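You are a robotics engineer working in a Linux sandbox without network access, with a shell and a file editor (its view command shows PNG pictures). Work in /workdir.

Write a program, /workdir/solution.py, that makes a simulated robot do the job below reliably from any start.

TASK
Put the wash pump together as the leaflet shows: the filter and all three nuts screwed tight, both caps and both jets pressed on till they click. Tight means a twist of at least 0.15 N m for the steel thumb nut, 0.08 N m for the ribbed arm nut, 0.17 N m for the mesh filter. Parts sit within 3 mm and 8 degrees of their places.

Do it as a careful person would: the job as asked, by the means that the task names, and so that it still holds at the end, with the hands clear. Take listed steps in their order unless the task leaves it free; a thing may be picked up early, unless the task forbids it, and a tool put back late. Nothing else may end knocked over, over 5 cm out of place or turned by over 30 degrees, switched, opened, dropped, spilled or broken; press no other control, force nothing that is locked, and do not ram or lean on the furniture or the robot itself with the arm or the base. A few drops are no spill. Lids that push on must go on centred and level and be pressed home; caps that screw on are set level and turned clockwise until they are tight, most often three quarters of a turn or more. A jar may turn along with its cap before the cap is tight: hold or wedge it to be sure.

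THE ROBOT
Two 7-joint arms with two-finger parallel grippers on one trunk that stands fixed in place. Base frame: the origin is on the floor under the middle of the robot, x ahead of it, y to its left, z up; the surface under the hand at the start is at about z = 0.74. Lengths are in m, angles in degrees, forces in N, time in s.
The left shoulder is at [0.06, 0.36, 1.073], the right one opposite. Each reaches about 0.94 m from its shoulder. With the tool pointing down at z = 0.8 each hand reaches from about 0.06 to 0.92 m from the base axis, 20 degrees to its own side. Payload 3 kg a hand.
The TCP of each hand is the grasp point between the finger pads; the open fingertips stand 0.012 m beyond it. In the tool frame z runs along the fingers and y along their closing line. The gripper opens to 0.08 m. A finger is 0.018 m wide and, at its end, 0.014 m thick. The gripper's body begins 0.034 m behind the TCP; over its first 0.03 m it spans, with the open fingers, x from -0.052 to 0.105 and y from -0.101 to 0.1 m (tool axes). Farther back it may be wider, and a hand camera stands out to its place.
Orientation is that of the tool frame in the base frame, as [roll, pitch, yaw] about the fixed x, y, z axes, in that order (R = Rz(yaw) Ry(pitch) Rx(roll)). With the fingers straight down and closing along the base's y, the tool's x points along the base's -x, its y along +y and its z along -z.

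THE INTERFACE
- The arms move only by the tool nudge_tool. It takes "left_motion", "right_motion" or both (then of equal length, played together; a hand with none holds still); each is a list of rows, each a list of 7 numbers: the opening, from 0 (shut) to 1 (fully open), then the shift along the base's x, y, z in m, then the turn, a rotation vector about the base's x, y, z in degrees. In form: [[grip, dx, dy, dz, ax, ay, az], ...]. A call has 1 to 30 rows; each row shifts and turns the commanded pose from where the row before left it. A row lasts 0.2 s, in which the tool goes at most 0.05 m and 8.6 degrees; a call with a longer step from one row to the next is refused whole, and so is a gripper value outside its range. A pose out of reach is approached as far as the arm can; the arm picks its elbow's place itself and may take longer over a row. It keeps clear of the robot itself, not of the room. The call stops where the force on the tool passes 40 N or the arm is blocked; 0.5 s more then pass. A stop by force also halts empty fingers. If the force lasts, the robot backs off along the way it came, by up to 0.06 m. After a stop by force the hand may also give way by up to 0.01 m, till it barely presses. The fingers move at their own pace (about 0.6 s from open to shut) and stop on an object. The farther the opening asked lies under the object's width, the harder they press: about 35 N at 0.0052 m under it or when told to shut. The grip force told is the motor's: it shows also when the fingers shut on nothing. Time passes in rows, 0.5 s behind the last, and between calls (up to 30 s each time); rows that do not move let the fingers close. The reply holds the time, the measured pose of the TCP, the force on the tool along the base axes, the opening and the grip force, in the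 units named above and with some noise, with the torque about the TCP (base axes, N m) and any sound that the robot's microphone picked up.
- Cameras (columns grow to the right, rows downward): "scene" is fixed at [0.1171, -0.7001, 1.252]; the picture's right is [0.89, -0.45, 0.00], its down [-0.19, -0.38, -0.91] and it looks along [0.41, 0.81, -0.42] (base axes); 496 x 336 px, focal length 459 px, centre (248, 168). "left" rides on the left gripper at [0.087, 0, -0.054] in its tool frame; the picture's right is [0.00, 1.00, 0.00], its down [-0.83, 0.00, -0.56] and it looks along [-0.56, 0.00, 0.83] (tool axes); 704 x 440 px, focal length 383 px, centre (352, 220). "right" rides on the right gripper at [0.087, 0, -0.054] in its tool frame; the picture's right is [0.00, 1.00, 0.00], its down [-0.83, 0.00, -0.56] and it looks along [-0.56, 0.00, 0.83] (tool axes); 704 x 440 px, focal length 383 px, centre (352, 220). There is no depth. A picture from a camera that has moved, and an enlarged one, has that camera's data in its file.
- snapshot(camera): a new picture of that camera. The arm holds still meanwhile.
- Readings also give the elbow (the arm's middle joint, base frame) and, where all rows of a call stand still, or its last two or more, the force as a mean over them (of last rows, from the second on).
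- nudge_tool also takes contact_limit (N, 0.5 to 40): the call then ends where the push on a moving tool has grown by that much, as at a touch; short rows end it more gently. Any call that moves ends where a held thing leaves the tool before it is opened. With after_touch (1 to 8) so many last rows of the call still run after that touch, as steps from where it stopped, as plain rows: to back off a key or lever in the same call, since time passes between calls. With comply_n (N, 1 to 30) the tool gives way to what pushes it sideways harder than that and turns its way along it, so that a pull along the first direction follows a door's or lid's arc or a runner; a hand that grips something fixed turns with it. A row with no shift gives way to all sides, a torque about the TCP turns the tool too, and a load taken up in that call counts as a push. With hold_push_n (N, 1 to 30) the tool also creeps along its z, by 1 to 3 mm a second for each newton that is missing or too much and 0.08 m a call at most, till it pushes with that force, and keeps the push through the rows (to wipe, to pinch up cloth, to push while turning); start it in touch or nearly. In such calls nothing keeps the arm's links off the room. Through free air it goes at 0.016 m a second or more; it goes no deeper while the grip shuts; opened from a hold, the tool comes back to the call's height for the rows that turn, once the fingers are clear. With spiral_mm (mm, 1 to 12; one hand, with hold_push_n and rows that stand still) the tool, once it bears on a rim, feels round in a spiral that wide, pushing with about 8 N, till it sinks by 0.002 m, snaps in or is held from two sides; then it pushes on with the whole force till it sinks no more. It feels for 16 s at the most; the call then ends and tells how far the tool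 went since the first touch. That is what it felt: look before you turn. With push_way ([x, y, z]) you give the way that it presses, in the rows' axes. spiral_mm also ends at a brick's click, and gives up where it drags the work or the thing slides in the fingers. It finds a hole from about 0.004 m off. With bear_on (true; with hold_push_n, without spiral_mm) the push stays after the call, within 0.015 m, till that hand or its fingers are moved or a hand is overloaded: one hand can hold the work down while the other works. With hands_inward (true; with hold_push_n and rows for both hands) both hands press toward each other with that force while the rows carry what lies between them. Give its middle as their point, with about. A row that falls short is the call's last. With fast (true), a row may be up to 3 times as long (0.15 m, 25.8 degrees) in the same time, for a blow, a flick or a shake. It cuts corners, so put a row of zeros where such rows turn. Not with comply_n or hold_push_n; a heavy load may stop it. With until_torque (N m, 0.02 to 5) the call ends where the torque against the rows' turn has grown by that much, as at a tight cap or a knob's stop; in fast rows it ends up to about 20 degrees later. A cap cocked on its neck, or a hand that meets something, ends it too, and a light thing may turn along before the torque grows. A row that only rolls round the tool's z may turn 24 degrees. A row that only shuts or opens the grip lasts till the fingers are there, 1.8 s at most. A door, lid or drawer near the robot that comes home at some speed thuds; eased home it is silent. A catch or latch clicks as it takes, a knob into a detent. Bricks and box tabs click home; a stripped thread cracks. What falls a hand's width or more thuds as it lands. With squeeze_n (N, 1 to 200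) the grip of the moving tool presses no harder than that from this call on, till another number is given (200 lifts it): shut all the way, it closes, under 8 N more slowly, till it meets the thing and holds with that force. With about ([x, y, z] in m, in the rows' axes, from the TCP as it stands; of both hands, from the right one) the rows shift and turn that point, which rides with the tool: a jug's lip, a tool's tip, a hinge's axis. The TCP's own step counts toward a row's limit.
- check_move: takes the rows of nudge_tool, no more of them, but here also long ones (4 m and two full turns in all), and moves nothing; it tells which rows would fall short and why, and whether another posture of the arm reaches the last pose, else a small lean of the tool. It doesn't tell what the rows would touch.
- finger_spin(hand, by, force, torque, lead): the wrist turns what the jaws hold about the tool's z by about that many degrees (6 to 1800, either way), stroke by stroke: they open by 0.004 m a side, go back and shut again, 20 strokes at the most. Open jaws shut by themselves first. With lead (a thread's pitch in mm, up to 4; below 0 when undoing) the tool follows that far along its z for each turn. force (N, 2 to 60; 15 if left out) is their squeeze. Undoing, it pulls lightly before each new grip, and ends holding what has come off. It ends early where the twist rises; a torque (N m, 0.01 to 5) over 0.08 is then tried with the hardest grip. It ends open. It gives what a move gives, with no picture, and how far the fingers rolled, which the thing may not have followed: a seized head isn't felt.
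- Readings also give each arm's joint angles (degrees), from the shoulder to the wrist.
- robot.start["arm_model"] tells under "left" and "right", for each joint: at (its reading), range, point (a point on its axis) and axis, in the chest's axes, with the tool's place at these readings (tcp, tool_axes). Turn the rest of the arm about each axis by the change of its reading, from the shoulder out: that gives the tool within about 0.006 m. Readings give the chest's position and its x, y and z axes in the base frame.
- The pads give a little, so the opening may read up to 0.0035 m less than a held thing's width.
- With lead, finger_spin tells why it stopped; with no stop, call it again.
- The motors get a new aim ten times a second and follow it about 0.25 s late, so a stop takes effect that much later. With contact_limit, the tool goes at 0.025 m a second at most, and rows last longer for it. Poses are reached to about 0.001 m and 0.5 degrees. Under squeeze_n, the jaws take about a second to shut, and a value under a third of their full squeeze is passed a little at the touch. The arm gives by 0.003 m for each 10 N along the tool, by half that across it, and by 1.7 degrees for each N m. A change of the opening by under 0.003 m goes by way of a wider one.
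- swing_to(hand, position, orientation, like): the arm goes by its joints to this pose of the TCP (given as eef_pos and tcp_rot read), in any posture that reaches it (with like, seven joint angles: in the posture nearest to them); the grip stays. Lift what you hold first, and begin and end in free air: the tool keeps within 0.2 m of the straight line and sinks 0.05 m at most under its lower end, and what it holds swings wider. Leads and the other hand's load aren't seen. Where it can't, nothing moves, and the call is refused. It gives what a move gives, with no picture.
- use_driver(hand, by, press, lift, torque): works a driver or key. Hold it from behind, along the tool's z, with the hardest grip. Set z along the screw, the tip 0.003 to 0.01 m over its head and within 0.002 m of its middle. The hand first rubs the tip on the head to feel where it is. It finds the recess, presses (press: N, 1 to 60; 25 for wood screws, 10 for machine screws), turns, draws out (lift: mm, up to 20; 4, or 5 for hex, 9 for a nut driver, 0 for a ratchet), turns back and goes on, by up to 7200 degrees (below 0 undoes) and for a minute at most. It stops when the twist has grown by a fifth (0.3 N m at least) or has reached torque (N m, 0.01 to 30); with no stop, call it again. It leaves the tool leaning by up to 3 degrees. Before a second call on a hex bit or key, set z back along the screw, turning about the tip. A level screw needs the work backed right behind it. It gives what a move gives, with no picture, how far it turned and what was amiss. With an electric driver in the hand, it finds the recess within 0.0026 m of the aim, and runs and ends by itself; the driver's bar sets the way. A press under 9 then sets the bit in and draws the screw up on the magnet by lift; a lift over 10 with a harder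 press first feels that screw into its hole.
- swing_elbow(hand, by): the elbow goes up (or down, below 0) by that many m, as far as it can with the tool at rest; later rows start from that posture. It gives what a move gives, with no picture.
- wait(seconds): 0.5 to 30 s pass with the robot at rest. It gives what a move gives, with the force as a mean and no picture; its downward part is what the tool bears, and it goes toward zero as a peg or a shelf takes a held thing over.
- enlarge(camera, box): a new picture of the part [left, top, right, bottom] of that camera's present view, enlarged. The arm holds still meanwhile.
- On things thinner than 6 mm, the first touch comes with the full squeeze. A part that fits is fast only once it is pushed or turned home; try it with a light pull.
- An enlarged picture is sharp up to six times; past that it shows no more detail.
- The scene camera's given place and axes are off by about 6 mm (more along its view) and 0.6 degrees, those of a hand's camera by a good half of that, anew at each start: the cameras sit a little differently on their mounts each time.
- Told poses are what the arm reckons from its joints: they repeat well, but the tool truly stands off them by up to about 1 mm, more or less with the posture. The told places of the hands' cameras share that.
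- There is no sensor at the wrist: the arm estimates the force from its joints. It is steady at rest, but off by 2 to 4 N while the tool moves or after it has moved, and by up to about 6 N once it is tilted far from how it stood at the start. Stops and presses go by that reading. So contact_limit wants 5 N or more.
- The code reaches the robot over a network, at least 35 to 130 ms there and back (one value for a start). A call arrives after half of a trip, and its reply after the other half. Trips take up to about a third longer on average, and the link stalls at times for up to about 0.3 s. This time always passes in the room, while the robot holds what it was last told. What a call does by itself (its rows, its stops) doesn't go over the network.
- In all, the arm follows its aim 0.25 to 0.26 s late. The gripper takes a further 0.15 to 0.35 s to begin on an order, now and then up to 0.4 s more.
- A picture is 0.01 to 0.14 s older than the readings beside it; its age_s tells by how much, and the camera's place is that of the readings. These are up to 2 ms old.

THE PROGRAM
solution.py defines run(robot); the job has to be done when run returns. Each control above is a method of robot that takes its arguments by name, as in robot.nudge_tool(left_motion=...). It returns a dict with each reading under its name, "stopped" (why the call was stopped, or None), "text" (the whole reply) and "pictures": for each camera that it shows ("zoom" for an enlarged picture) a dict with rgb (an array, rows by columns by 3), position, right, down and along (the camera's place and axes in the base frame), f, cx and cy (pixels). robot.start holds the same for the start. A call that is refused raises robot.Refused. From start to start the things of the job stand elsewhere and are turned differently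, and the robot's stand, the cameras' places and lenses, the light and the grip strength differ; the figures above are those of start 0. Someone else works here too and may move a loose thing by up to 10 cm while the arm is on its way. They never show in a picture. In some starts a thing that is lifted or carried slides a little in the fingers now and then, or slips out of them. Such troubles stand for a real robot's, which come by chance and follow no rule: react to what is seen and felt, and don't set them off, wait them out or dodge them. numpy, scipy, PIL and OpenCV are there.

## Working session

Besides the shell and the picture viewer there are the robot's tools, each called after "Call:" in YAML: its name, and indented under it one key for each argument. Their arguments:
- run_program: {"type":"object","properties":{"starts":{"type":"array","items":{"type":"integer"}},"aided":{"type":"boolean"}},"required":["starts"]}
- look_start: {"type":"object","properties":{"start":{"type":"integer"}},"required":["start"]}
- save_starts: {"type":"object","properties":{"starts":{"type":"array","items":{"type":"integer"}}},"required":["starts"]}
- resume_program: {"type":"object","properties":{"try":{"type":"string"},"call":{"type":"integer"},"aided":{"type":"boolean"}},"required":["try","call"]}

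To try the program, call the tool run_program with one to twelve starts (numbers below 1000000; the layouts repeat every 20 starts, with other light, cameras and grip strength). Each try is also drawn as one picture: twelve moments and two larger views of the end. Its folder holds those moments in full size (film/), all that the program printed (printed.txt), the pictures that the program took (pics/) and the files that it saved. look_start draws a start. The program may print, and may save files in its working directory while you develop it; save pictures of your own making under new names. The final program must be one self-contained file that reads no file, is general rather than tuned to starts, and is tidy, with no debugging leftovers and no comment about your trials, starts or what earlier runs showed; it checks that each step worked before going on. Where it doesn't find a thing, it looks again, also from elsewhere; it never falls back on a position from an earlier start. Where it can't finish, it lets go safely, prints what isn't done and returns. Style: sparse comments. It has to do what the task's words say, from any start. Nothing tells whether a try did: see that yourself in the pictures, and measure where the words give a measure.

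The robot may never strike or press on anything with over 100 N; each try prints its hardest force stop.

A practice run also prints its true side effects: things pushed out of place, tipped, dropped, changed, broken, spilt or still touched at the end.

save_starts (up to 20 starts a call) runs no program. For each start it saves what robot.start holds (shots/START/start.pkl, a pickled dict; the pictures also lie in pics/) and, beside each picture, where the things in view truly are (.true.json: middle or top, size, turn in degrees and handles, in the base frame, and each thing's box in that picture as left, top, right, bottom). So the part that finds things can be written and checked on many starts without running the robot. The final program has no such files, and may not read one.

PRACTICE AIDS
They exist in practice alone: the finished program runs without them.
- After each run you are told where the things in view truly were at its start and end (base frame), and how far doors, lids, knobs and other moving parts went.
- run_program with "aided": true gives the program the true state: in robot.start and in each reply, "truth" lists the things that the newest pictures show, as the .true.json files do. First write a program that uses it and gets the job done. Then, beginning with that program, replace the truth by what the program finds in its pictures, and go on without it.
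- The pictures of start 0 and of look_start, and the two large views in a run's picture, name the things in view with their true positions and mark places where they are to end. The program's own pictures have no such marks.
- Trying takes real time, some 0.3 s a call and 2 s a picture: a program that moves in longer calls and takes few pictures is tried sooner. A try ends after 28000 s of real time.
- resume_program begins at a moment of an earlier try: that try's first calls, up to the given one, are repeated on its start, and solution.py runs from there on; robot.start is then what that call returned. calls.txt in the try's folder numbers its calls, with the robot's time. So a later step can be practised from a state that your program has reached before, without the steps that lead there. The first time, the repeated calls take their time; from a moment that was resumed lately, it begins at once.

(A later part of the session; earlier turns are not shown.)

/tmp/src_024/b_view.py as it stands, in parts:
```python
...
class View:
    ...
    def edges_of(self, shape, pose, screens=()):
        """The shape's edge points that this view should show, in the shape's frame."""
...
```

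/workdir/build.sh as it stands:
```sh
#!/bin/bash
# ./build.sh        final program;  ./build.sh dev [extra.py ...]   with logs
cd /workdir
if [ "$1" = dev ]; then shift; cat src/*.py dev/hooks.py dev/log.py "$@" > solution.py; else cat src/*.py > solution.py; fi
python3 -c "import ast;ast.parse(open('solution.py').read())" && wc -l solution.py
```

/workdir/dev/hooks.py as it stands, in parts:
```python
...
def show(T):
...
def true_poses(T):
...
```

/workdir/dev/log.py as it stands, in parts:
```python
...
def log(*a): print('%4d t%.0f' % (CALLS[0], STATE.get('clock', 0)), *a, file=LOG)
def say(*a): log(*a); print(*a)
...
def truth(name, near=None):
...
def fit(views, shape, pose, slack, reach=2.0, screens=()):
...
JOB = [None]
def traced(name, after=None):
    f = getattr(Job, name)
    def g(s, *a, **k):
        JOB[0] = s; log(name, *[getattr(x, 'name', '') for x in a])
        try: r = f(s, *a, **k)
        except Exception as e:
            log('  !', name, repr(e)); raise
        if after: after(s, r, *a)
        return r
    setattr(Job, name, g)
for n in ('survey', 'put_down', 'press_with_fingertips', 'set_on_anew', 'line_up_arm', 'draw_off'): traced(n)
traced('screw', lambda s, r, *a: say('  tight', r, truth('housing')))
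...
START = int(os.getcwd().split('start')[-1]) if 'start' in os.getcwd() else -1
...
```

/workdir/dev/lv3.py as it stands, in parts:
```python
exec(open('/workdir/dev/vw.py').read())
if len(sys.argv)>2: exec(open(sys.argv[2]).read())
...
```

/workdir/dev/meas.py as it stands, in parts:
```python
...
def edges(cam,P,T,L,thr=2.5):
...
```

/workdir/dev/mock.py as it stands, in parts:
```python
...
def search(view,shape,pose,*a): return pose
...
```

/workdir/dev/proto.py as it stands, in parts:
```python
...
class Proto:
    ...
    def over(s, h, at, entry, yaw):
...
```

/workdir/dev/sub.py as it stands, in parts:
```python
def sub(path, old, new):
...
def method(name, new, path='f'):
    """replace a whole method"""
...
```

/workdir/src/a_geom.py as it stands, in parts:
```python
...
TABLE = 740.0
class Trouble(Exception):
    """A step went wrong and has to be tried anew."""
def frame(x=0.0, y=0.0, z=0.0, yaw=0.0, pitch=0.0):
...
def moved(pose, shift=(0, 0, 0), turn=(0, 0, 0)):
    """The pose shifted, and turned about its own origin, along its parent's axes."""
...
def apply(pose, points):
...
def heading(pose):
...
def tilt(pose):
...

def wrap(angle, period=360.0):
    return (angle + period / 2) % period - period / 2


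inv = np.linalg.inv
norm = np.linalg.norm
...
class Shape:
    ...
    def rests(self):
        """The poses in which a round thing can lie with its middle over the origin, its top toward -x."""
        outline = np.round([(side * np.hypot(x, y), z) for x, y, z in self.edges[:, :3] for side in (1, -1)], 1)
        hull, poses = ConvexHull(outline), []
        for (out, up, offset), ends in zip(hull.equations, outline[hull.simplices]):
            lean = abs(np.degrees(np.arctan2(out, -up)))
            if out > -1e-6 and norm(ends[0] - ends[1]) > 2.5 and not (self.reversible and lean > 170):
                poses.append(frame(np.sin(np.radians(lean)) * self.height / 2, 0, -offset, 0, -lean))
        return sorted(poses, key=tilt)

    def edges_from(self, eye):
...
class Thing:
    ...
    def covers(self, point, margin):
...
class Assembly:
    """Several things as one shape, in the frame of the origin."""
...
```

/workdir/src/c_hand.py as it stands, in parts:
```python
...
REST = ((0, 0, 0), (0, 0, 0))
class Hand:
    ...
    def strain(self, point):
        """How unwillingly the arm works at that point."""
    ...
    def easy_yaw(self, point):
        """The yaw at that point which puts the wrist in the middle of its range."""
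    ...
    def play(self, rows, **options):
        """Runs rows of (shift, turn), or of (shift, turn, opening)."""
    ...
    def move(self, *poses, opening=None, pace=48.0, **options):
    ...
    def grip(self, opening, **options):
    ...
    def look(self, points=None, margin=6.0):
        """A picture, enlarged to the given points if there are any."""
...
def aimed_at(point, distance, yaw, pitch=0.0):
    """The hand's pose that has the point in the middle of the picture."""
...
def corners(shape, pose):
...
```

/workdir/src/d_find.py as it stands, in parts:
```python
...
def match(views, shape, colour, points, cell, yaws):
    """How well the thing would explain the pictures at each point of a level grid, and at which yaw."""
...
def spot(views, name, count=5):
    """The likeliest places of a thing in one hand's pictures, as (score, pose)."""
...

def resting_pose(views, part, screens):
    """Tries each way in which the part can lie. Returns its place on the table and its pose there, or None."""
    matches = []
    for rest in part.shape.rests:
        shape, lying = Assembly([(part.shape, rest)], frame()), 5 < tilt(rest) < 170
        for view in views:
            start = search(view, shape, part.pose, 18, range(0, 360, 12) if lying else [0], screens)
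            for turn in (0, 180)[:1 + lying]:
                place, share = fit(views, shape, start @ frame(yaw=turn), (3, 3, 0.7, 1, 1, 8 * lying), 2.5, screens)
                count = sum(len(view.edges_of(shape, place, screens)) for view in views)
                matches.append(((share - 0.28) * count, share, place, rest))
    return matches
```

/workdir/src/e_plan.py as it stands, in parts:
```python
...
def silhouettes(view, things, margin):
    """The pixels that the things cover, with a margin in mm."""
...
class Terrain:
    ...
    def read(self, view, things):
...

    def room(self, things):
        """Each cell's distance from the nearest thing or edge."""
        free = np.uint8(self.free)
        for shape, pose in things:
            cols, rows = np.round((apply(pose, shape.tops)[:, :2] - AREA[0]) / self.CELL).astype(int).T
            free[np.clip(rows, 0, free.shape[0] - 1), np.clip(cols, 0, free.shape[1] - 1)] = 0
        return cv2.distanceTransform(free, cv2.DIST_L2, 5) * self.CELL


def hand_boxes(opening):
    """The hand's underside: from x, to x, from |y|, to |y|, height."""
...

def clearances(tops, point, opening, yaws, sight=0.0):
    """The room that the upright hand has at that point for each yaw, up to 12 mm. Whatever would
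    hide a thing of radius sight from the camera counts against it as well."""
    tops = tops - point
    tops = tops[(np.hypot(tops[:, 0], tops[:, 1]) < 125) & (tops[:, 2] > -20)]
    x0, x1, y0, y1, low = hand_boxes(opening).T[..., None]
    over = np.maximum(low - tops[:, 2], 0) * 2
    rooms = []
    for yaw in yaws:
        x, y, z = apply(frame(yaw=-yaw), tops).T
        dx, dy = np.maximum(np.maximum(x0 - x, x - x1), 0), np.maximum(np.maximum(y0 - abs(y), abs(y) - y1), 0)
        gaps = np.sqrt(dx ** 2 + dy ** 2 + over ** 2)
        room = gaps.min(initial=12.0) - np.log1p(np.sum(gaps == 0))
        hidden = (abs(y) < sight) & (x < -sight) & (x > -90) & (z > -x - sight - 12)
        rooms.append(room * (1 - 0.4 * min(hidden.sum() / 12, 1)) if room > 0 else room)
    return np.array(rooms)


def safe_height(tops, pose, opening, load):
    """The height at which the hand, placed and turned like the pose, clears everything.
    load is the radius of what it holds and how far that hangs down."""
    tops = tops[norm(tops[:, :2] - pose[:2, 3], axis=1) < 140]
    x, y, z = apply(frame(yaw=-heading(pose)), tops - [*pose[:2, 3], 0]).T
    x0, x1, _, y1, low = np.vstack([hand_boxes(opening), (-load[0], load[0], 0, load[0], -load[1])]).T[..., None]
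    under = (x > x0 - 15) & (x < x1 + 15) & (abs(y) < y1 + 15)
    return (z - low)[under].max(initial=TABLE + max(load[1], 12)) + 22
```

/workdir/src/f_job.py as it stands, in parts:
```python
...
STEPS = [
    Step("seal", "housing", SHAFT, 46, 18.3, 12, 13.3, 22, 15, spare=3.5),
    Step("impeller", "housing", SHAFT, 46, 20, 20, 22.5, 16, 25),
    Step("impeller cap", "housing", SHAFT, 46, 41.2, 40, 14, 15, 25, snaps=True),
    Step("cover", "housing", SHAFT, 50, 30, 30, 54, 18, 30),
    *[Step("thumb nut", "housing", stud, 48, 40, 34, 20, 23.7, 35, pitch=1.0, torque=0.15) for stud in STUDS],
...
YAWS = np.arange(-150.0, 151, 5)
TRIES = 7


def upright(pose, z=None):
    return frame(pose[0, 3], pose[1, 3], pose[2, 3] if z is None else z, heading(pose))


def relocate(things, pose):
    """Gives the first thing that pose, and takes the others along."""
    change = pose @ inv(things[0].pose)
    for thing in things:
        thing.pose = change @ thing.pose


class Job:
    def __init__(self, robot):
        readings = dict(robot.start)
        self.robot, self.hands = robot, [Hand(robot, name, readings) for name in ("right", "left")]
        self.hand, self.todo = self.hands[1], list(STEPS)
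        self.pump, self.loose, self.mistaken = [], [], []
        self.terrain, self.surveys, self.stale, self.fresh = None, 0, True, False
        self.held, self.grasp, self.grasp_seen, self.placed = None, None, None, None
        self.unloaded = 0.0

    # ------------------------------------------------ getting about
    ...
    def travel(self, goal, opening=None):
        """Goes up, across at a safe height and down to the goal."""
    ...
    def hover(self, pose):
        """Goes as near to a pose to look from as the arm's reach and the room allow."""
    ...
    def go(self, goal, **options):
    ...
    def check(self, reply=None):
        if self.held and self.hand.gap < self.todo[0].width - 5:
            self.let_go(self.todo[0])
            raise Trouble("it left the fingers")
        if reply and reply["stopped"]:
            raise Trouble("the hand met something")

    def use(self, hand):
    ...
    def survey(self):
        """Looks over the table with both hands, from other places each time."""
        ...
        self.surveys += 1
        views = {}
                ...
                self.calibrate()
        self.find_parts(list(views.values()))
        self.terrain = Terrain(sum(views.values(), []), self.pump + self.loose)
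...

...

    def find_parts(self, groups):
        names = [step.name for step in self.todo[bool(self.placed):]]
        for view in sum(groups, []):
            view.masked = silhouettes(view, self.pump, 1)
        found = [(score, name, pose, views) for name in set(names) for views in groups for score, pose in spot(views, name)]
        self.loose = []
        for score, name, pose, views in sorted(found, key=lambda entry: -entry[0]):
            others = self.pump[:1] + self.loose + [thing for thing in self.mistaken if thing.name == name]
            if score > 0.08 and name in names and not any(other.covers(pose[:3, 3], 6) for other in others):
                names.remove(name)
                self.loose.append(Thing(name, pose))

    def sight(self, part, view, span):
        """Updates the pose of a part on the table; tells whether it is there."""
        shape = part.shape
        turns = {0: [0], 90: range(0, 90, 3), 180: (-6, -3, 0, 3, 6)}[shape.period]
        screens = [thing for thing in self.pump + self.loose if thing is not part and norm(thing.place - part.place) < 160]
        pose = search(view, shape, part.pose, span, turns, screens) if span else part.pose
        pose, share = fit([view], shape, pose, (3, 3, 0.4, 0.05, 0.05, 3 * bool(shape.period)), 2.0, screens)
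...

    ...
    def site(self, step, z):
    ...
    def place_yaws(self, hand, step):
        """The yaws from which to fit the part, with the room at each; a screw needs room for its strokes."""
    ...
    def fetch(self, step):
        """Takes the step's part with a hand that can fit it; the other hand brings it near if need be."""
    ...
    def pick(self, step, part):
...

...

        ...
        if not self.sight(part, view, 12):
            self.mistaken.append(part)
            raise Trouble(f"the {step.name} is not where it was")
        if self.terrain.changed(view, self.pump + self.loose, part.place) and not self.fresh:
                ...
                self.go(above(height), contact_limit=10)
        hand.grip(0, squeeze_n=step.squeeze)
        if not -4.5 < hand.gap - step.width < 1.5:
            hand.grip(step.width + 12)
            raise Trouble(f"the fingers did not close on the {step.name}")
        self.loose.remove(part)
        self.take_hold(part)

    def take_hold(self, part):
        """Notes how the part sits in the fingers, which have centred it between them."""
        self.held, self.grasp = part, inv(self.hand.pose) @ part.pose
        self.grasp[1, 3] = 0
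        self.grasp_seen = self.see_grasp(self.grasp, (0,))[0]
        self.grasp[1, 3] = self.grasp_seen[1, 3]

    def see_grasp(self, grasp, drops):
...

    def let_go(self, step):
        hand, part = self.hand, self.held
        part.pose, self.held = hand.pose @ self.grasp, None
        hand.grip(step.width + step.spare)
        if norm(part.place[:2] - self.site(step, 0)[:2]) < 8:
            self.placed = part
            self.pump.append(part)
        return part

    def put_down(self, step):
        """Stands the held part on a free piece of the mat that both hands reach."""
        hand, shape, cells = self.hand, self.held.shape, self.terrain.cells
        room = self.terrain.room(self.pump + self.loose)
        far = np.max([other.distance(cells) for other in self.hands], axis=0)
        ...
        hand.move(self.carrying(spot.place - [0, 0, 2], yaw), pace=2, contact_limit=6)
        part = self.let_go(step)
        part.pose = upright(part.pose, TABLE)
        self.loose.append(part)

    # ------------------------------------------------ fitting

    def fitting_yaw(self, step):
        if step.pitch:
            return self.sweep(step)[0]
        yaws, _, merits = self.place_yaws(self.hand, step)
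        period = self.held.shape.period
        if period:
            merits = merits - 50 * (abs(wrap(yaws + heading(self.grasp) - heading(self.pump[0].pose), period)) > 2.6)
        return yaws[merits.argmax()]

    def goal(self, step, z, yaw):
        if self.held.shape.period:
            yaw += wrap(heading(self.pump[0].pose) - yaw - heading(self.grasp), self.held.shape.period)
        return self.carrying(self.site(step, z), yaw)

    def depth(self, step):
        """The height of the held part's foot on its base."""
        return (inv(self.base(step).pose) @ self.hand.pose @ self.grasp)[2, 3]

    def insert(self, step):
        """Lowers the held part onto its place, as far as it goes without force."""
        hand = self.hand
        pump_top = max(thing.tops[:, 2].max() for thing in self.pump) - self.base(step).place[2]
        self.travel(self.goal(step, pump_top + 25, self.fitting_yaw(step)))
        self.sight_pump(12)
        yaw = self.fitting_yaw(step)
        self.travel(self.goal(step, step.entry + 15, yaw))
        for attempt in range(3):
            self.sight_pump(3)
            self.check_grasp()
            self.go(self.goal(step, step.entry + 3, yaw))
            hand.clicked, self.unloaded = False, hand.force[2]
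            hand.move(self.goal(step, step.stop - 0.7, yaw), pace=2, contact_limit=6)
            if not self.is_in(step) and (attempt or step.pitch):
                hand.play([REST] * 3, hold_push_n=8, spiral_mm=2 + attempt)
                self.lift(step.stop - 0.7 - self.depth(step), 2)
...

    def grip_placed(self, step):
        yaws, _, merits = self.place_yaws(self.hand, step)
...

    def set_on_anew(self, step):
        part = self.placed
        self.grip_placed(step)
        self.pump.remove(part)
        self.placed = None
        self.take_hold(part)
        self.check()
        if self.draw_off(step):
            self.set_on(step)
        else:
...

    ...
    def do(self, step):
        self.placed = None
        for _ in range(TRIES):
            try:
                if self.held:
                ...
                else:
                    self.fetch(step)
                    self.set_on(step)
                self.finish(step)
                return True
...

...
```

```bash
cd /workdir && export OPENBLAS_NUM_THREADS=1 && python3 - <<'E'
import sys,re; sys.path.insert(0,'/workdir/dev')
from sub import *
p='/workdir/src/d_find.py'; s=open(p).read(); s=s[:s.index('def resting_pose')]
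s+='''def resting_pose(views, part, screens):
    """Tries each way in which the part can lie. Returns its place on the table, its pose there
    and the share of its edges that were found."""
    matches = []
    for rest in part.shape.rests:
        shape, lying = Assembly([(part.shape, rest)], frame()), 5 < tilt(rest) < 170
        turns = range(0, 360, 12) if lying else range(0, part.shape.period or 1, 3)
        for view in views:
            start = search(view, shape, part.pose, 18, turns, screens)
            for turn in (0, 180)[:1 + lying]:
                place, share = fit(views, shape, start @ frame(yaw=turn), (3, 3, 0.7, 1, 1, 8), 2.5, screens)
                count = sum(len(other.edges_of(shape, place, screens)) for other in views)
                matches.append(((share - 0.28) * count, upright(place, TABLE), rest, share))
    return max(matches, key=lambda match: match[0])[1:]
'''
open(p,'w').write(s)
sub('f','''def upright(pose, z=None):
    return frame(pose[0, 3], pose[1, 3], pose[2, 3] if z is None else z, heading(pose))


''','')
sub('a','''def wrap(angle''','''def upright(pose, z=None):
    return frame(pose[0, 3], pose[1, 3], pose[2, 3] if z is None else z, heading(pose))


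def wrap(angle''')
sub('a','''        outline = np.round([(side''','''        if self.period >= 180:
            return [frame()]
        outline = np.round([(side''')
sub('a','''        return sorted(poses, key=tilt)
''','''        return poses
''')
sub('a','''        """The poses in which a round thing can lie''','''        """The poses in which the thing can lie''')
# clearances with pitch
p='/workdir/src/e_plan.py'; s=open(p).read()
a,b=s.index('def clearances'),s.index('def safe_height')
s=s[:a]+'''def clearances(tops, point, opening, yaws, sight=0.0, pitch=0.0):
    """The room that the hand has at that point for each yaw, up to 12 mm. Whatever would
    hide a thing of radius sight from the camera counts against it as well."""
    tops = tops - point
    tops = tops[(np.hypot(tops[:, 0], tops[:, 1]) < 125 + 2 * abs(pitch)) & (tops[:, 2] > -20)]
    x0, x1, y0, y1, low = hand_boxes(opening).T[..., None]
    rooms = []
    for yaw in yaws:
        x, y, z = apply(inv(frame(yaw=yaw, pitch=pitch)), tops).T
        dx, dy = np.maximum(np.maximum(x0 - x, x - x1), 0), np.maximum(np.maximum(y0 - abs(y), abs(y) - y1), 0)
        gaps = np.sqrt(dx ** 2 + dy ** 2 + (2 * np.maximum(low - z, 0)) ** 2)
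        room = gaps.min(initial=12.0) - np.log1p(np.sum(gaps == 0))
        hidden = (abs(y) < sight) & (x < -sight) & (x > -90) & (z > -x - sight - 12)
        rooms.append(room * (1 - 0.4 * min(hidden.sum() / 12, 1)) if room > 0 else room)
    return np.array(rooms)


def lowest(pitch):
    """The least height of the hand over the table at that pitch."""
    return TABLE + 1.2 + 12 * np.cos(np.radians(pitch)) + 9 * np.sin(np.radians(abs(pitch)))


'''+s[b:]
open(p,'w').write(s)
sub('e','''    def room(self, things):''','''    def forget(self, part):
        """Clears what a fallen part has added to the obstacles."""
        reach = np.hypot(part.shape.half.min(), part.shape.height / 2) + 8
        self.tops = self.tops[norm(self.tops[:, :2] - part.place[:2], axis=1) > reach]
        self.free |= norm(self.cells[..., :2] - part.place[:2], axis=2) <= reach

    def room(self, things):''')
sub('f','TRIES = 7','PITCHES = (-28.0, 48.0)     # how far the hand can tilt either way near the table\nTRIES = 9')
sub('f','''        self.unloaded = 0.0
''','''        self.width, self.unloaded = 0.0, 0.0
''')
sub('f','self.hand.gap < self.todo[0].width - 5','self.hand.gap < self.width - 4')
method('find_parts','''
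    def find_parts(self, groups):
        """Shares out the likeliest places among the parts; a part is likelier near where it was last seen."""
        names, found = [step.name for step in self.todo[bool(self.placed):]], []
        for view in sum(groups, []):
            view.masked = silhouettes(view, self.pump, 1)
        for name in set(names):
            before = [thing.place for thing in self.loose if thing.name == name]
            for score, pose in (place for views in groups for place in spot(views, name)):
                distance = min((norm(pose[:2, 3] - place[:2]) for place in before), default=np.inf)
                found.append((score * (1 + 3 * np.exp(-(distance / 130) ** 2)), name, pose))
        self.loose = []
        for score, name, pose in sorted(found, key=lambda entry: -entry[0]):
            others = self.pump[:1] + self.loose + [thing for thing in self.mistaken if thing.name == name]
            if score > 0.08 and name in names and not any(other.covers(pose[:3, 3], 6) for other in others):
                names.remove(name)
                self.loose.append(Thing(name, pose))
''')
sub('f','''        screens = [thing for thing in self.pump + self.loose if thing is not part and norm(thing.place - part.place) < 160]
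        pose = search''','''        screens = self.neighbours(part)
        pose = search''')
sub('f','''    def sight(self, part, view, span):''','''    def neighbours(self, part):
        return [thing for thing in self.pump + self.loose if thing is not part and norm(thing.place - part.place) < 160]

    def locate(self, part):
        """Looks at a part from three sides; returns the way it lies."""
        hand, views = self.hand, []
        for turn in (-120, 0, 120):
            self.hover(aimed_at(part.place + [0, 0, 10], 220, hand.easy_yaw(part.place) + turn))
            views.append(hand.look(corners(*part), 25))
        pose, rest, share = resting_pose(views, part, self.neighbours(part))
        if share < 0.38:
            self.mistaken.append(part)
            raise Trouble(f"that is no {part.name}")
        part.pose = pose
        self.terrain.forget(part)
        return rest

    def sight(self, part, view, span):''')
sub('f','''            self.mistaken.append(part)
            raise Trouble(f"the {step.name} is not where it was")''','''            raise Trouble(f"the {step.name} is not where it was")''')
sub('f','''        hand.grip(0, squeeze_n=step.squeeze)
        if not -4.5 < hand.gap - step.width < 1.5:
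            hand.grip(step.width + 12)
            raise Trouble(f"the fingers did not close on the {step.name}")
        self.loose.remove(part)
        self.take_hold(part)

    def take_hold(self, part):
        """Notes how the part sits in the fingers, which have centred it between them."""
        self.held, self.grasp = part, inv(self.hand.pose) @ part.pose
        self.grasp[1, 3] = 0
        self.grasp_seen = self.see_grasp(self.grasp, (0,))[0]
''','''        self.take_hold(part, step.width, step.squeeze)
        self.note_grasp()

    def take_hold(self, part, width, squeeze):
        hand = self.hand
        hand.grip(0, squeeze_n=squeeze)
        if not -4 < hand.gap - width < 1.5:
            hand.grip(width + 10)
            raise Trouble(f"the fingers did not close on the {part.name}")
        (self.pump if part in self.pump else self.loose).remove(part)
        self.held, self.placed, self.width = part, None, width
        self.grasp = self.grasp_seen = inv(hand.pose) @ part.pose

    def note_grasp(self):
        """Notes how the part sits in the fingers, which have centred it between them."""
        self.grasp[1, 3] = 0
        self.grasp_seen = self.see_grasp(self.grasp, (0,))[0]
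''')
method('let_go','''
    def let_go(self, step):
        hand, part = self.hand, self.held
        part.pose, self.held = hand.pose @ self.grasp, None
        on_pump = norm(part.place[:2] - self.site(step, 0)[:2]) < 8
        if on_pump:
            self.placed = part
            self.pump.append(part)
        else:
            part.pose = upright(part.pose, TABLE)
            self.loose.append(part)
        hand.grip(self.width + (step.spare if on_pump else 10))
''')
sub('f','''        part = self.let_go(step)
        part.pose = upright(part.pose, TABLE)
        self.loose.append(part)
''','''        self.let_go(step)

    # ------------------------------------------------ standing fallen parts up

    def stand_up(self, step, part):
        """Makes sure of a part, and tips it bit by bit till it is upright if it has fallen over."""
        self.use(min(self.hands, key=lambda hand: hand.strain(part.place)))
        bench = None
        for _ in range(8):
            rest = self.locate(part)
            if tilt(rest) < 5:
                return
            bench = self.bench(part) if bench is None else bench
            if tilt(rest) > 170:
                part.pose = frame(*part.place, heading(bench))
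            if norm(part.place - bench[:3, 3]) < 25 and abs(wrap(heading(part.pose) - heading(bench))) < 20:
                self.shift(step, part, rest, bench, 0, PITCHES)
            else:
                self.shift(step, part, rest, bench, self.free_side(part, rest), (0, 0))
        raise Trouble(f"the {step.name} does not stand up")

    def bench(self, part):
        """A free place on the mat, and a yaw at which the hand can tilt both ways there."""
        hand, tops, benches = self.hand, self.tops(part), []
        cells = self.terrain.cells[::4, ::4]
        room = self.terrain.room([thing for thing in self.pump + self.loose if thing is not part])[::4, ::4]
        merits = 0.2 * np.minimum(room, 65) - 0.05 * np.maximum(abs(hand.distance(cells) - 480) - 90, 0)
        best = np.argsort(-merits, axis=None)[:120]
        for point, merit in zip(cells.reshape(-1, 3)[best], merits.ravel()[best]):
            yaws = hand.easy_yaw(point) + hand.side * np.array([135, -135, -45])
            rooms = np.min([clearances(tops, [*point[:2], lowest(pitch)], 60, yaws, 0, pitch) for pitch in PITCHES], axis=0)
            benches.append((merit + rooms.max() - 0.005 * norm(point - part.place), frame(*point, yaws[rooms.argmax()])))
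        return max(benches, key=lambda entry: entry[0])[1]

    def free_side(self, part, rest):
        """The turn against a fallen part's heading at which the hand takes it best."""
        turns, merits = (0, 180, 90, -90), []
        for turn in turns:
            pose, width = fallen_grasp(part, rest, turn, 0)
            room = clearances(self.tops(part), pose[:3, 3], width + 10, [heading(pose)])[0]
            awkward = abs(wrap(heading(pose) - self.hand.easy_yaw(part.place))) > 155
            merits.append(room - 4 * (abs(turn) == 90) - 30 * awkward)
        return turns[np.argmax(merits)]

    def shift(self, step, part, rest, bench, turn, pitches):
        """Takes a fallen part with the hand at the first pitch, and leaves it on the bench at the second."""
        hand = self.hand
        pose, width = fallen_grasp(part, rest, turn, pitches[0])
        self.come_down(pose, width + 10)
        self.take_hold(part, width, 20)
        self.go(moved(hand.aim, (0, 0, 40)))
        pitch = min(pitches[1], pitches[0] + tilt(rest))
        goal = frame(*bench[:2, 3], 0, heading(bench) + turn, pitch)
        goal[2, 3] = max(TABLE - 1 - apply(goal @ self.grasp @ rest, part.shape.edges[:, :3])[:, 2].min(), lowest(pitch))
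        self.come_down(goal)
        self.let_go(step)
        self.go(moved(hand.aim, (0, 0, 60)))
        part.pose = bench

    def come_down(self, goal, opening=None):
        """Tilts the hand well over the goal, and lowers it gently."""
        above = moved(goal, (0, 0, 50))
        self.travel(upright(above), opening)
        self.go(above)
        self.go(moved(goal, (0, 0, 6)), contact_limit=12)
        self.hand.move(goal, pace=2, contact_limit=6)
        self.check()
''')
sub('f','''def relocate(things, pose):''','''def fallen_grasp(part, rest, turn, pitch):
    """The hand's pose on a fallen part, and the width between the fingers: across the part, or over its ends."""
    shape, over_ends = part.shape, abs(turn) == 90 and tilt(rest) < 170
    point = apply(part.pose @ rest, (0, 0, shape.height / 2) if over_ends else shape.waist)
    pose = frame(*point, heading(part.pose) + turn, pitch) @ frame(z=7)
    pose[2, 3] = max(pose[2, 3], lowest(pitch))
    return pose, np.ptp(apply(inv(pose) @ part.pose @ rest, shape.edges[:, :3])[:, 1])


def relocate(things, pose):''')
method('grip_placed','''
    def reach_placed(self, step):
        yaws, _, merits = self.place_yaws(self.hand, step)
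        self.travel(frame(*self.placed.place + [0, 0, step.hold], yaws[merits.argmax()]), step.width + step.spare)
''')
sub('f','''        part = self.placed
        self.grip_placed(step)
        self.pump.remove(part)
        self.placed = None
        self.take_hold(part)
        self.check()
''','''        self.reach_placed(step)
        self.take_hold(self.placed, step.width, step.squeeze)
        self.note_grasp()
''')
sub('f','''        self.grip_placed(step)
''','''        self.reach_placed(step)
        hand.grip(0, squeeze_n=step.squeeze)
''')
sub('f','''        for _ in range(TRIES):
''','''        for attempt in range(TRIES):
''')
sub('f','''                else:
                    self.fetch(step)
''','''                else:
                    for part in [thing for thing in self.loose if attempt and thing.name == step.name]:
                        self.stand_up(step, part)
                    self.fetch(step)
''')
E
grep -n "self.pump.remove(part)" -B3 -A3 src/f_job.py
```

```text
617-            if best[1] > 0.5 and z > step.stop:
618-                break
619-        if best[1] < 0.35:
620:            self.pump.remove(part)
621-            self.placed = None
622-            raise Trouble(f"the {step.name} is not on the pump")
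623-        over = (inv(self.base(step).pose) @ best[0])[2, 3] - step.home
```

```bash
cd /workdir && export OPENBLAS_NUM_THREADS=1 && python3 - <<'E'
import sys,re; sys.path.insert(0,'/workdir/dev')
from sub import *
sub('f','''            self.pump.remove(part)
            self.placed = None
            raise''','''            self.pump.remove(part)
            self.loose.append(part)
            self.placed = None
            raise''')
sub('f','self.hand.gap < self.width - 4','self.hand.gap < self.width - 5')
sub('f','if not -4 < hand.gap - width < 1.5','if not -4.5 < hand.gap - width < 2')
sub('f','''        """Looks at a part from three sides; returns the way it lies."""''','''        """Looks at a part from three sides; returns the way it lies, or None if it is not there."""''')
sub('f','''            self.mistaken.append(part)
            raise Trouble(f"that is no {part.name}")
''','''            return None
''')
sub('f','views.append(hand.look(corners(*part), 25))','views.append(hand.look(corners(*part), 30))')
sub('d','search(view, shape, part.pose, 18, turns, screens)','search(view, shape, part.pose, 24, turns, screens)')
sub('f','''            rest = self.locate(part)
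''','''            rest = self.locate(part)
            if rest is None:
                self.mistaken += [part] * (bench is None)
                raise Trouble(f"the {step.name} is not where it seemed to be")
''')
sub('f','''        self.come_down(goal)
        self.let_go(step)
        self.go(moved(hand.aim, (0, 0, 60)))
        part.pose = bench
''','''        self.come_down(goal)
        self.grasp = self.grasp @ rest @ frame(z=part.shape.height / 2)
        self.let_go(step)
        self.go(moved(hand.aim, (0, 0, 60)))
''')
s=open('/workdir/dev/log.py').read()
s=s.replace("for n in ('survey',","traced('locate', lambda s, r, p: log('  rest', None if r is None else round(tilt(r)), show(p.pose), truth(p.name, p.place)))\ntraced('bench', lambda s, r, p: log('  bench', show(r)))\nfor n in ('stand_up', 'shift', 'survey',")
s=s.replace("def traced(name","""_rp = resting_pose
def resting_pose(views, part, screens):
    global fit
    keep, fit = fit, _fit
    try: r = _rp(views, part, screens)
    finally: fit = keep
    log('  resting v%d share %.2f' % (views[-1].n, r[2])); return r
def traced(name""")
open('/workdir/dev/log.py','w').write(s)
E
cat > dev/y2.py <<'E'

# ======== drop and stand-up experiment
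def run(robot):
    s = Job(robot); JOB[0] = s
    try:
        s.survey()
        rng = np.random.default_rng(START)
        names = [['impeller cap', 'valve', 'filter', 'jet'], ['thumb nut', 'valve cap', 'strainer', 'arm nut'], ['jet', 'arm nut', 'valve', 'impeller'], ['thumb nut', 'filter', 'impeller cap', 'valve cap']][START % 4]
        for name in names:
            step = next(t for t in STEPS if t.name == name)
            try:
                for k in range(3):
                    part = min([t for t in s.loose if t.name == name], key=lambda t: norm(t.place[:2] - (480, 0)))
                    s.use(min(s.hands, key=lambda h: h.strain(part.place))); h = s.hand
                    s.fresh = True
                    s.pick(step, part)
                    s.go(moved(h.aim, (0, 0, rng.choice([35, 45, 60]))))
                    h.move(h.aim @ frame(pitch=rng.choice([-28, 48, 48]) + 12 * (name in ('filter', 'strainer', 'impeller')) * k), opening=0)
                    r = h.play([(*REST, 80), REST, REST, REST, REST])
                    s.held = None; part.pose = upright(part.pose, TABLE); s.loose.append(part)
                    s.hover(aimed_at(part.place, 330, h.yaw)); h.look()
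                    t = truth(name, part.place)
                    if 'tilt 0' not in t: break
                    part.pose = upright(min([p for n, p in true_poses(STATE['truth']) if n == name], key=lambda p: norm(p[:3, 3] - part.place)), TABLE)
                say('dropped', name, t, 't%.0f' % STATE['clock'])
            except (Trouble, robot.Refused) as e:
                say(name, e)
                if s.held: s.put_down(step)
            for attempt in range(3):
                try:
                    if s.held: s.put_down(step)
                    s.survey()
                    for part in [t for t in s.loose if t.name == name]:
                        s.stand_up(step, part); say('  up', truth(name, part.place), 't%.0f' % STATE['clock'])
                    break
                except (Trouble, robot.Refused) as e:
                    say('  ', name, e)
    except Exception:
        log(traceback.format_exc()); print(traceback.format_exc()[-400:])
E
./build.sh dev && python3 dev/mock.py 22 | tail -3
cat > /tmp/mock2.py <<'E'
_seq=[2,1,1,0]
def _rp(views,part,screens):
    rests=sorted(part.shape.rests,key=tilt); k=_seq.pop(0) if _seq else 0
    return (frame(*part.place,30) if len(_seq)==3 else frame(*part.place,JOB[0].hand.yaw*0+BH[0])), rests[[0,1,-1][k]], .7
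_b=Job.bench; BH=[0]
def bench(s,p):
    t=time.time(); r=_b(s,p); BH[0]=heading(r); print('bench',show(r),time.time()-t); return r
Job.bench=bench
def run(robot):
    s=Job(robot); JOB[0]=s; s.survey(); step=STEPS[2]; s.todo=STEPS[2:]
    s.stand_up(step,[t for t in s.loose if t.name==step.name][0])
E
./build.sh dev /tmp/mock2.py && python3 dev/mock.py 22 | tail -3; sed -n '/stand_up/,$p' /tmp/mock/log.txt | cut -c1-130 | head -70; ./build.sh dev dev/y2.py
```

```text
1710 solution.py
ok   jet l over 0.0 call 447 t425 real 4
The pump is put together.
3.9032187461853027
1721 solution.py
bench (456.00 228.00 740.00 | 0.00 0.00 -108.4) 0.37660789489746094
1.3729870319366455
  43 t49 stand_up impeller cap impeller cap
  44 t51     r nudge 5  (659.47 62.41 1044.00 | 0.00 -0.00 167.2) gap 80.0/0 [0.0, 0.0, 0.0] [0.0, 0.0, 0.0]  ['heard: snap']
  45 t56     r nudge 22  (380.00 -500.00 1060.00 | 0.00 -0.00 -0.0) gap 80.0/0 [0.0, 0.0, 0.0] [0.0, 0.0, 0.0]  ['heard: snap']
  45 t56 locate impeller cap
  46 t61     l nudge 24  (548.12 229.30 877.92 | -0.00 0.00 178.9) gap 80.0/0 [0.0, 0.0, 0.0] [0.0, 0.0, 0.0]  ['heard: snap']
  48 t65     l nudge 16  (493.05 262.50 877.92 | 0.00 -0.00 -61.1) gap 80.0/0 [0.0, 0.0, 0.0] [0.0, 0.0, 0.0]  ['heard: snap']
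  50 t69     l nudge 16  (491.83 198.20 877.92 | -0.00 -0.00 58.9) gap 80.0/0 [0.0, 0.0, 0.0] [0.0, 0.0, 0.0]  ['heard: snap']
  51 t69   resting v21 share 0.70
  51 t69   rest 180 (511.00 230.00 740.00 | -0.00 0.00 30.0) TRUE(510 230 740 yaw 108 tilt 0)
  51 t69 bench impeller cap
  51 t69   bench (456.00 228.00 740.00 | 0.00 0.00 -108.4)
  51 t69 shift impeller cap impeller cap    
  52 t74     l nudge 22  (511.00 230.00 804.00 | -0.00 -0.00 -108.4) gap 25.0/0 [0.0, 0.0, 0.0] [0.0, 0.0, 0.0]  ['heard: snap']
  53 t75     l nudge 2  (511.00 230.00 803.20 | -0.00 0.00 -108.4) gap 25.0/0 [0.0, 0.0, 0.0] [0.0, 0.0, 0.0]  ['heard: snap']
  54 t75     l nudge 1 {'contact_limit': 12} (511.00 230.00 759.20 | -0.00 0.00 -108.4) gap 25.0/0 [0.0, 0.0, 0.0] [0.0, 0.0, 0.0]
  55 t77     l nudge 3 {'contact_limit': 6} (511.00 230.00 753.20 | -0.00 0.00 -108.4) gap 25.0/0 [0.0, 0.0, 0.0] [0.0, 0.0, 0.0] 
  56 t77     l nudge 1 {'squeeze_n': 20} (511.00 230.00 753.20 | -0.00 0.00 -108.4) gap 15.0/0 [0.0, 0.0, 0.0] [0.0, 0.0, 0.0]  ['
  57 t78     l nudge 2  (511.00 230.00 793.20 | -0.00 0.00 -108.4) gap 15.0/0 [0.0, 0.0, 0.0] [0.0, 0.0, 0.0]  ['heard: snap']
  58 t80     l nudge 3  (456.00 228.00 803.20 | 0.00 0.00 -108.4) gap 15.0/0 [0.0, 0.0, 0.0] [0.0, 0.0, 0.0]  ['heard: snap']
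  59 t81     l nudge 2  (456.00 228.00 803.20 | 0.00 0.00 -108.4) gap 15.0/0 [0.0, 0.0, 0.0] [0.0, 0.0, 0.0]  ['heard: snap']
  60 t81     l nudge 1 {'contact_limit': 12} (456.00 228.00 759.20 | 0.00 0.00 -108.4) gap 15.0/0 [0.0, 0.0, 0.0] [0.0, 0.0, 0.0] 
  61 t83     l nudge 4 {'contact_limit': 6} (456.00 228.00 753.20 | 0.00 0.00 -108.4) gap 15.0/0 [0.0, 0.0, 0.0] [0.0, 0.0, 0.0]  
  62 t84     l nudge 1  (456.00 228.00 753.20 | 0.00 0.00 -108.4) gap 25.0/0 [0.0, 0.0, 0.0] [0.0, 0.0, 0.0]  ['heard: snap']
  63 t85     l nudge 3  (456.00 228.00 813.20 | 0.00 0.00 -108.4) gap 25.0/0 [0.0, 0.0, 0.0] [0.0, 0.0, 0.0]  ['heard: snap']
  63 t85 locate impeller cap
  64 t88     l nudge 11  (493.06 225.78 877.92 | 0.00 -0.00 176.6) gap 80.0/0 [0.0, 0.0, 0.0] [0.0, 0.0, 0.0]  ['heard: snap']
  66 t91     l nudge 16  (439.40 261.21 877.92 | -0.00 0.00 -63.4) gap 80.0/0 [0.0, 0.0, 0.0] [0.0, 0.0, 0.0]  ['heard: snap']
  68 t95     l nudge 16  (435.54 197.02 877.92 | -0.00 0.00 56.6) gap 80.0/0 [0.0, 0.0, 0.0] [0.0, 0.0, 0.0]  ['heard: snap']
  69 t95   resting v24 share 0.70
  69 t95   rest 90 (456.00 228.00 740.00 | 0.00 0.00 -108.4) TRUE(510 230 740 yaw 108 tilt 0)
  69 t95 shift impeller cap impeller cap    
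  70 t100     l nudge 22  (457.03 231.09 806.02 | -0.00 -0.00 -108.4) gap 25.0/0 [0.0, 0.0, 0.0] [0.0, 0.0, 0.0]  ['heard: snap']
  71 t102     l nudge 5  (457.03 231.09 806.02 | -25.52 8.51 -108.4) gap 25.0/0 [0.0, 0.0, 0.0] [0.0, 0.0, 0.0]  ['heard: snap']
  72 t103     l nudge 1 {'contact_limit': 12} (457.03 231.09 762.02 | -25.52 8.51 -108.4) gap 25.0/0 [0.0, 0.0, 0.0] [0.0, 0.0, 0.
  73 t104     l nudge 4 {'contact_limit': 6} (457.03 231.09 756.02 | -25.52 8.51 -108.4) gap 25.0/0 [0.0, 0.0, 0.0] [0.0, 0.0, 0.0
  74 t105     l nudge 1 {'squeeze_n': 20} (457.03 231.09 756.02 | -25.52 8.51 -108.4) gap 15.0/0 [0.0, 0.0, 0.0] [0.0, 0.0, 0.0]  
  75 t106     l nudge 2  (457.03 231.09 796.02 | -25.52 8.51 -108.4) gap 15.0/0 [0.0, 0.0, 0.0] [0.0, 0.0, 0.0]  ['heard: snap']
  76 t107     l nudge 5  (456.00 228.00 805.92 | -0.00 -0.00 -108.4) gap 15.0/0 [0.0, 0.0, 0.0] [0.0, 0.0, 0.0]  ['heard: snap']
  77 t109     l nudge 7  (456.00 228.00 805.92 | 40.39 -13.46 -108.4) gap 15.0/0 [0.0, 0.0, 0.0] [0.0, 0.0, 0.0]  ['heard: snap']
  78 t110     l nudge 1 {'contact_limit': 12} (456.00 228.00 761.92 | 40.39 -13.46 -108.4) gap 15.0/0 [0.0, 0.0, 0.0] [0.0, 0.0, 0
  79 t112     l nudge 4 {'contact_limit': 6} (456.00 228.00 755.92 | 40.39 -13.46 -108.4) gap 15.0/0 [0.0, 0.0, 0.0] [0.0, 0.0, 0.
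  80 t112     l nudge 1  (456.00 228.00 755.92 | 40.39 -13.46 -108.4) gap 25.0/0 [0.0, 0.0, 0.0] [0.0, 0.0, 0.0]  ['heard: snap']
  81 t114     l nudge 3  (456.00 228.00 815.92 | 40.39 -13.46 -108.4) gap 25.0/0 [0.0, 0.0, 0.0] [0.0, 0.0, 0.0]  ['heard: snap']
  81 t114 locate impeller cap
  82 t117     l nudge 12  (495.46 233.53 877.92 | 0.00 -0.00 177.6) gap 80.0/0 [0.0, 0.0, 0.0] [0.0, 0.0, 0.0]  ['heard: snap']
  84 t120     l nudge 16  (441.17 268.00 877.92 | -0.00 0.00 -62.4) gap 80.0/0 [0.0, 0.0, 0.0] [0.0, 0.0, 0.0]  ['heard: snap']
  86 t124     l nudge 16  (438.47 203.75 877.92 | -0.00 -0.00 57.6) gap 80.0/0 [0.0, 0.0, 0.0] [0.0, 0.0, 0.0]  ['heard: snap']
  87 t124   resting v27 share 0.70
  87 t124   rest 90 (458.36 235.09 740.00 | 0.00 0.00 -108.4) TRUE(510 230 740 yaw 108 tilt 0)
  87 t124 shift impeller cap impeller cap    
  88 t129     l nudge 22  (459.40 238.19 806.02 | -0.00 -0.00 -108.4) gap 25.0/0 [0.0, 0.0, 0.0] [0.0, 0.0, 0.0]  ['heard: snap']
  89 t131     l nudge 5  (459.40 238.19 806.02 | -25.52 8.51 -108.4) gap 25.0/0 [0.0, 0.0, 0.0] [0.0, 0.0, 0.0]  ['heard: snap']
  90 t132     l nudge 1 {'contact_limit': 12} (459.40 238.19 762.02 | -25.52 8.51 -108.4) gap 25.0/0 [0.0, 0.0, 0.0] [0.0, 0.0, 0.
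  91 t133     l nudge 4 {'contact_limit': 6} (459.40 238.19 756.02 | -25.52 8.51 -108.4) gap 25.0/0 [0.0, 0.0, 0.0] [0.0, 0.0, 0.0
  92 t134     l nudge 1 {'squeeze_n': 20} (459.40 238.19 756.02 | -25.52 8.51 -108.4) gap 15.0/0 [0.0, 0.0, 0.0] [0.0, 0.0, 0.0]  
  93 t135     l nudge 2  (459.40 238.19 796.02 | -25.52 8.51 -108.4) gap 15.0/0 [0.0, 0.0, 0.0] [0.0, 0.0, 0.0]  ['heard: snap']
  94 t136     l nudge 5  (456.00 228.00 805.92 | 0.00 -0.00 -108.4) gap 15.0/0 [0.0, 0.0, 0.0] [0.0, 0.0, 0.0]  ['heard: snap']
  95 t138     l nudge 7  (456.00 228.00 805.92 | 40.39 -13.46 -108.4) gap 15.0/0 [0.0, 0.0, 0.0] [0.0, 0.0, 0.0]  ['heard: snap']
  96 t139     l nudge 1 {'contact_limit': 12} (456.00 228.00 761.92 | 40.39 -13.46 -108.4) gap 15.0/0 [0.0, 0.0, 0.0] [0.0, 0.0, 0
  97 t141     l nudge 4 {'contact_limit': 6} (456.00 228.00 755.92 | 40.39 -13.46 -108.4) gap 15.0/0 [0.0, 0.0, 0.0] [0.0, 0.0, 0.
  98 t141     l nudge 1  (456.00 228.00 755.92 | 40.39 -13.46 -108.4) gap 25.0/0 [0.0, 0.0, 0.0] [0.0, 0.0, 0.0]  ['heard: snap']
  99 t143     l nudge 3  (456.00 228.00 815.92 | 40.39 -13.46 -108.4) gap 25.0/0 [0.0, 0.0, 0.0] [0.0, 0.0, 0.0]  ['heard: snap']
  99 t143 locate impeller cap
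 100 t146     l nudge 12  (495.46 233.53 877.92 | 0.00 -0.00 177.6) gap 80.0/0 [0.0, 0.0, 0.0] [0.0, 0.0, 0.0]  ['heard: snap']
 102 t149     l nudge 16  (441.17 268.00 877.92 | -0.00 0.00 -62.4) gap 80.0/0 [0.0, 0.0, 0.0] [0.0, 0.0, 0.0]  ['heard: snap']
 104 t153     l nudge 16  (438.47 203.75 877.92 | -0.00 -0.00 57.6) gap 80.0/0 [0.0, 0.0, 0.0] [0.0, 0.0, 0.0]  ['heard: snap']
 105 t153   resting v30 share 0.70
 105 t153   rest 0 (458.36 235.09 740.00 | 0.00 0.00 -108.4) TRUE(510 230 740 yaw 108 tilt 0)
1749 solution.py
```

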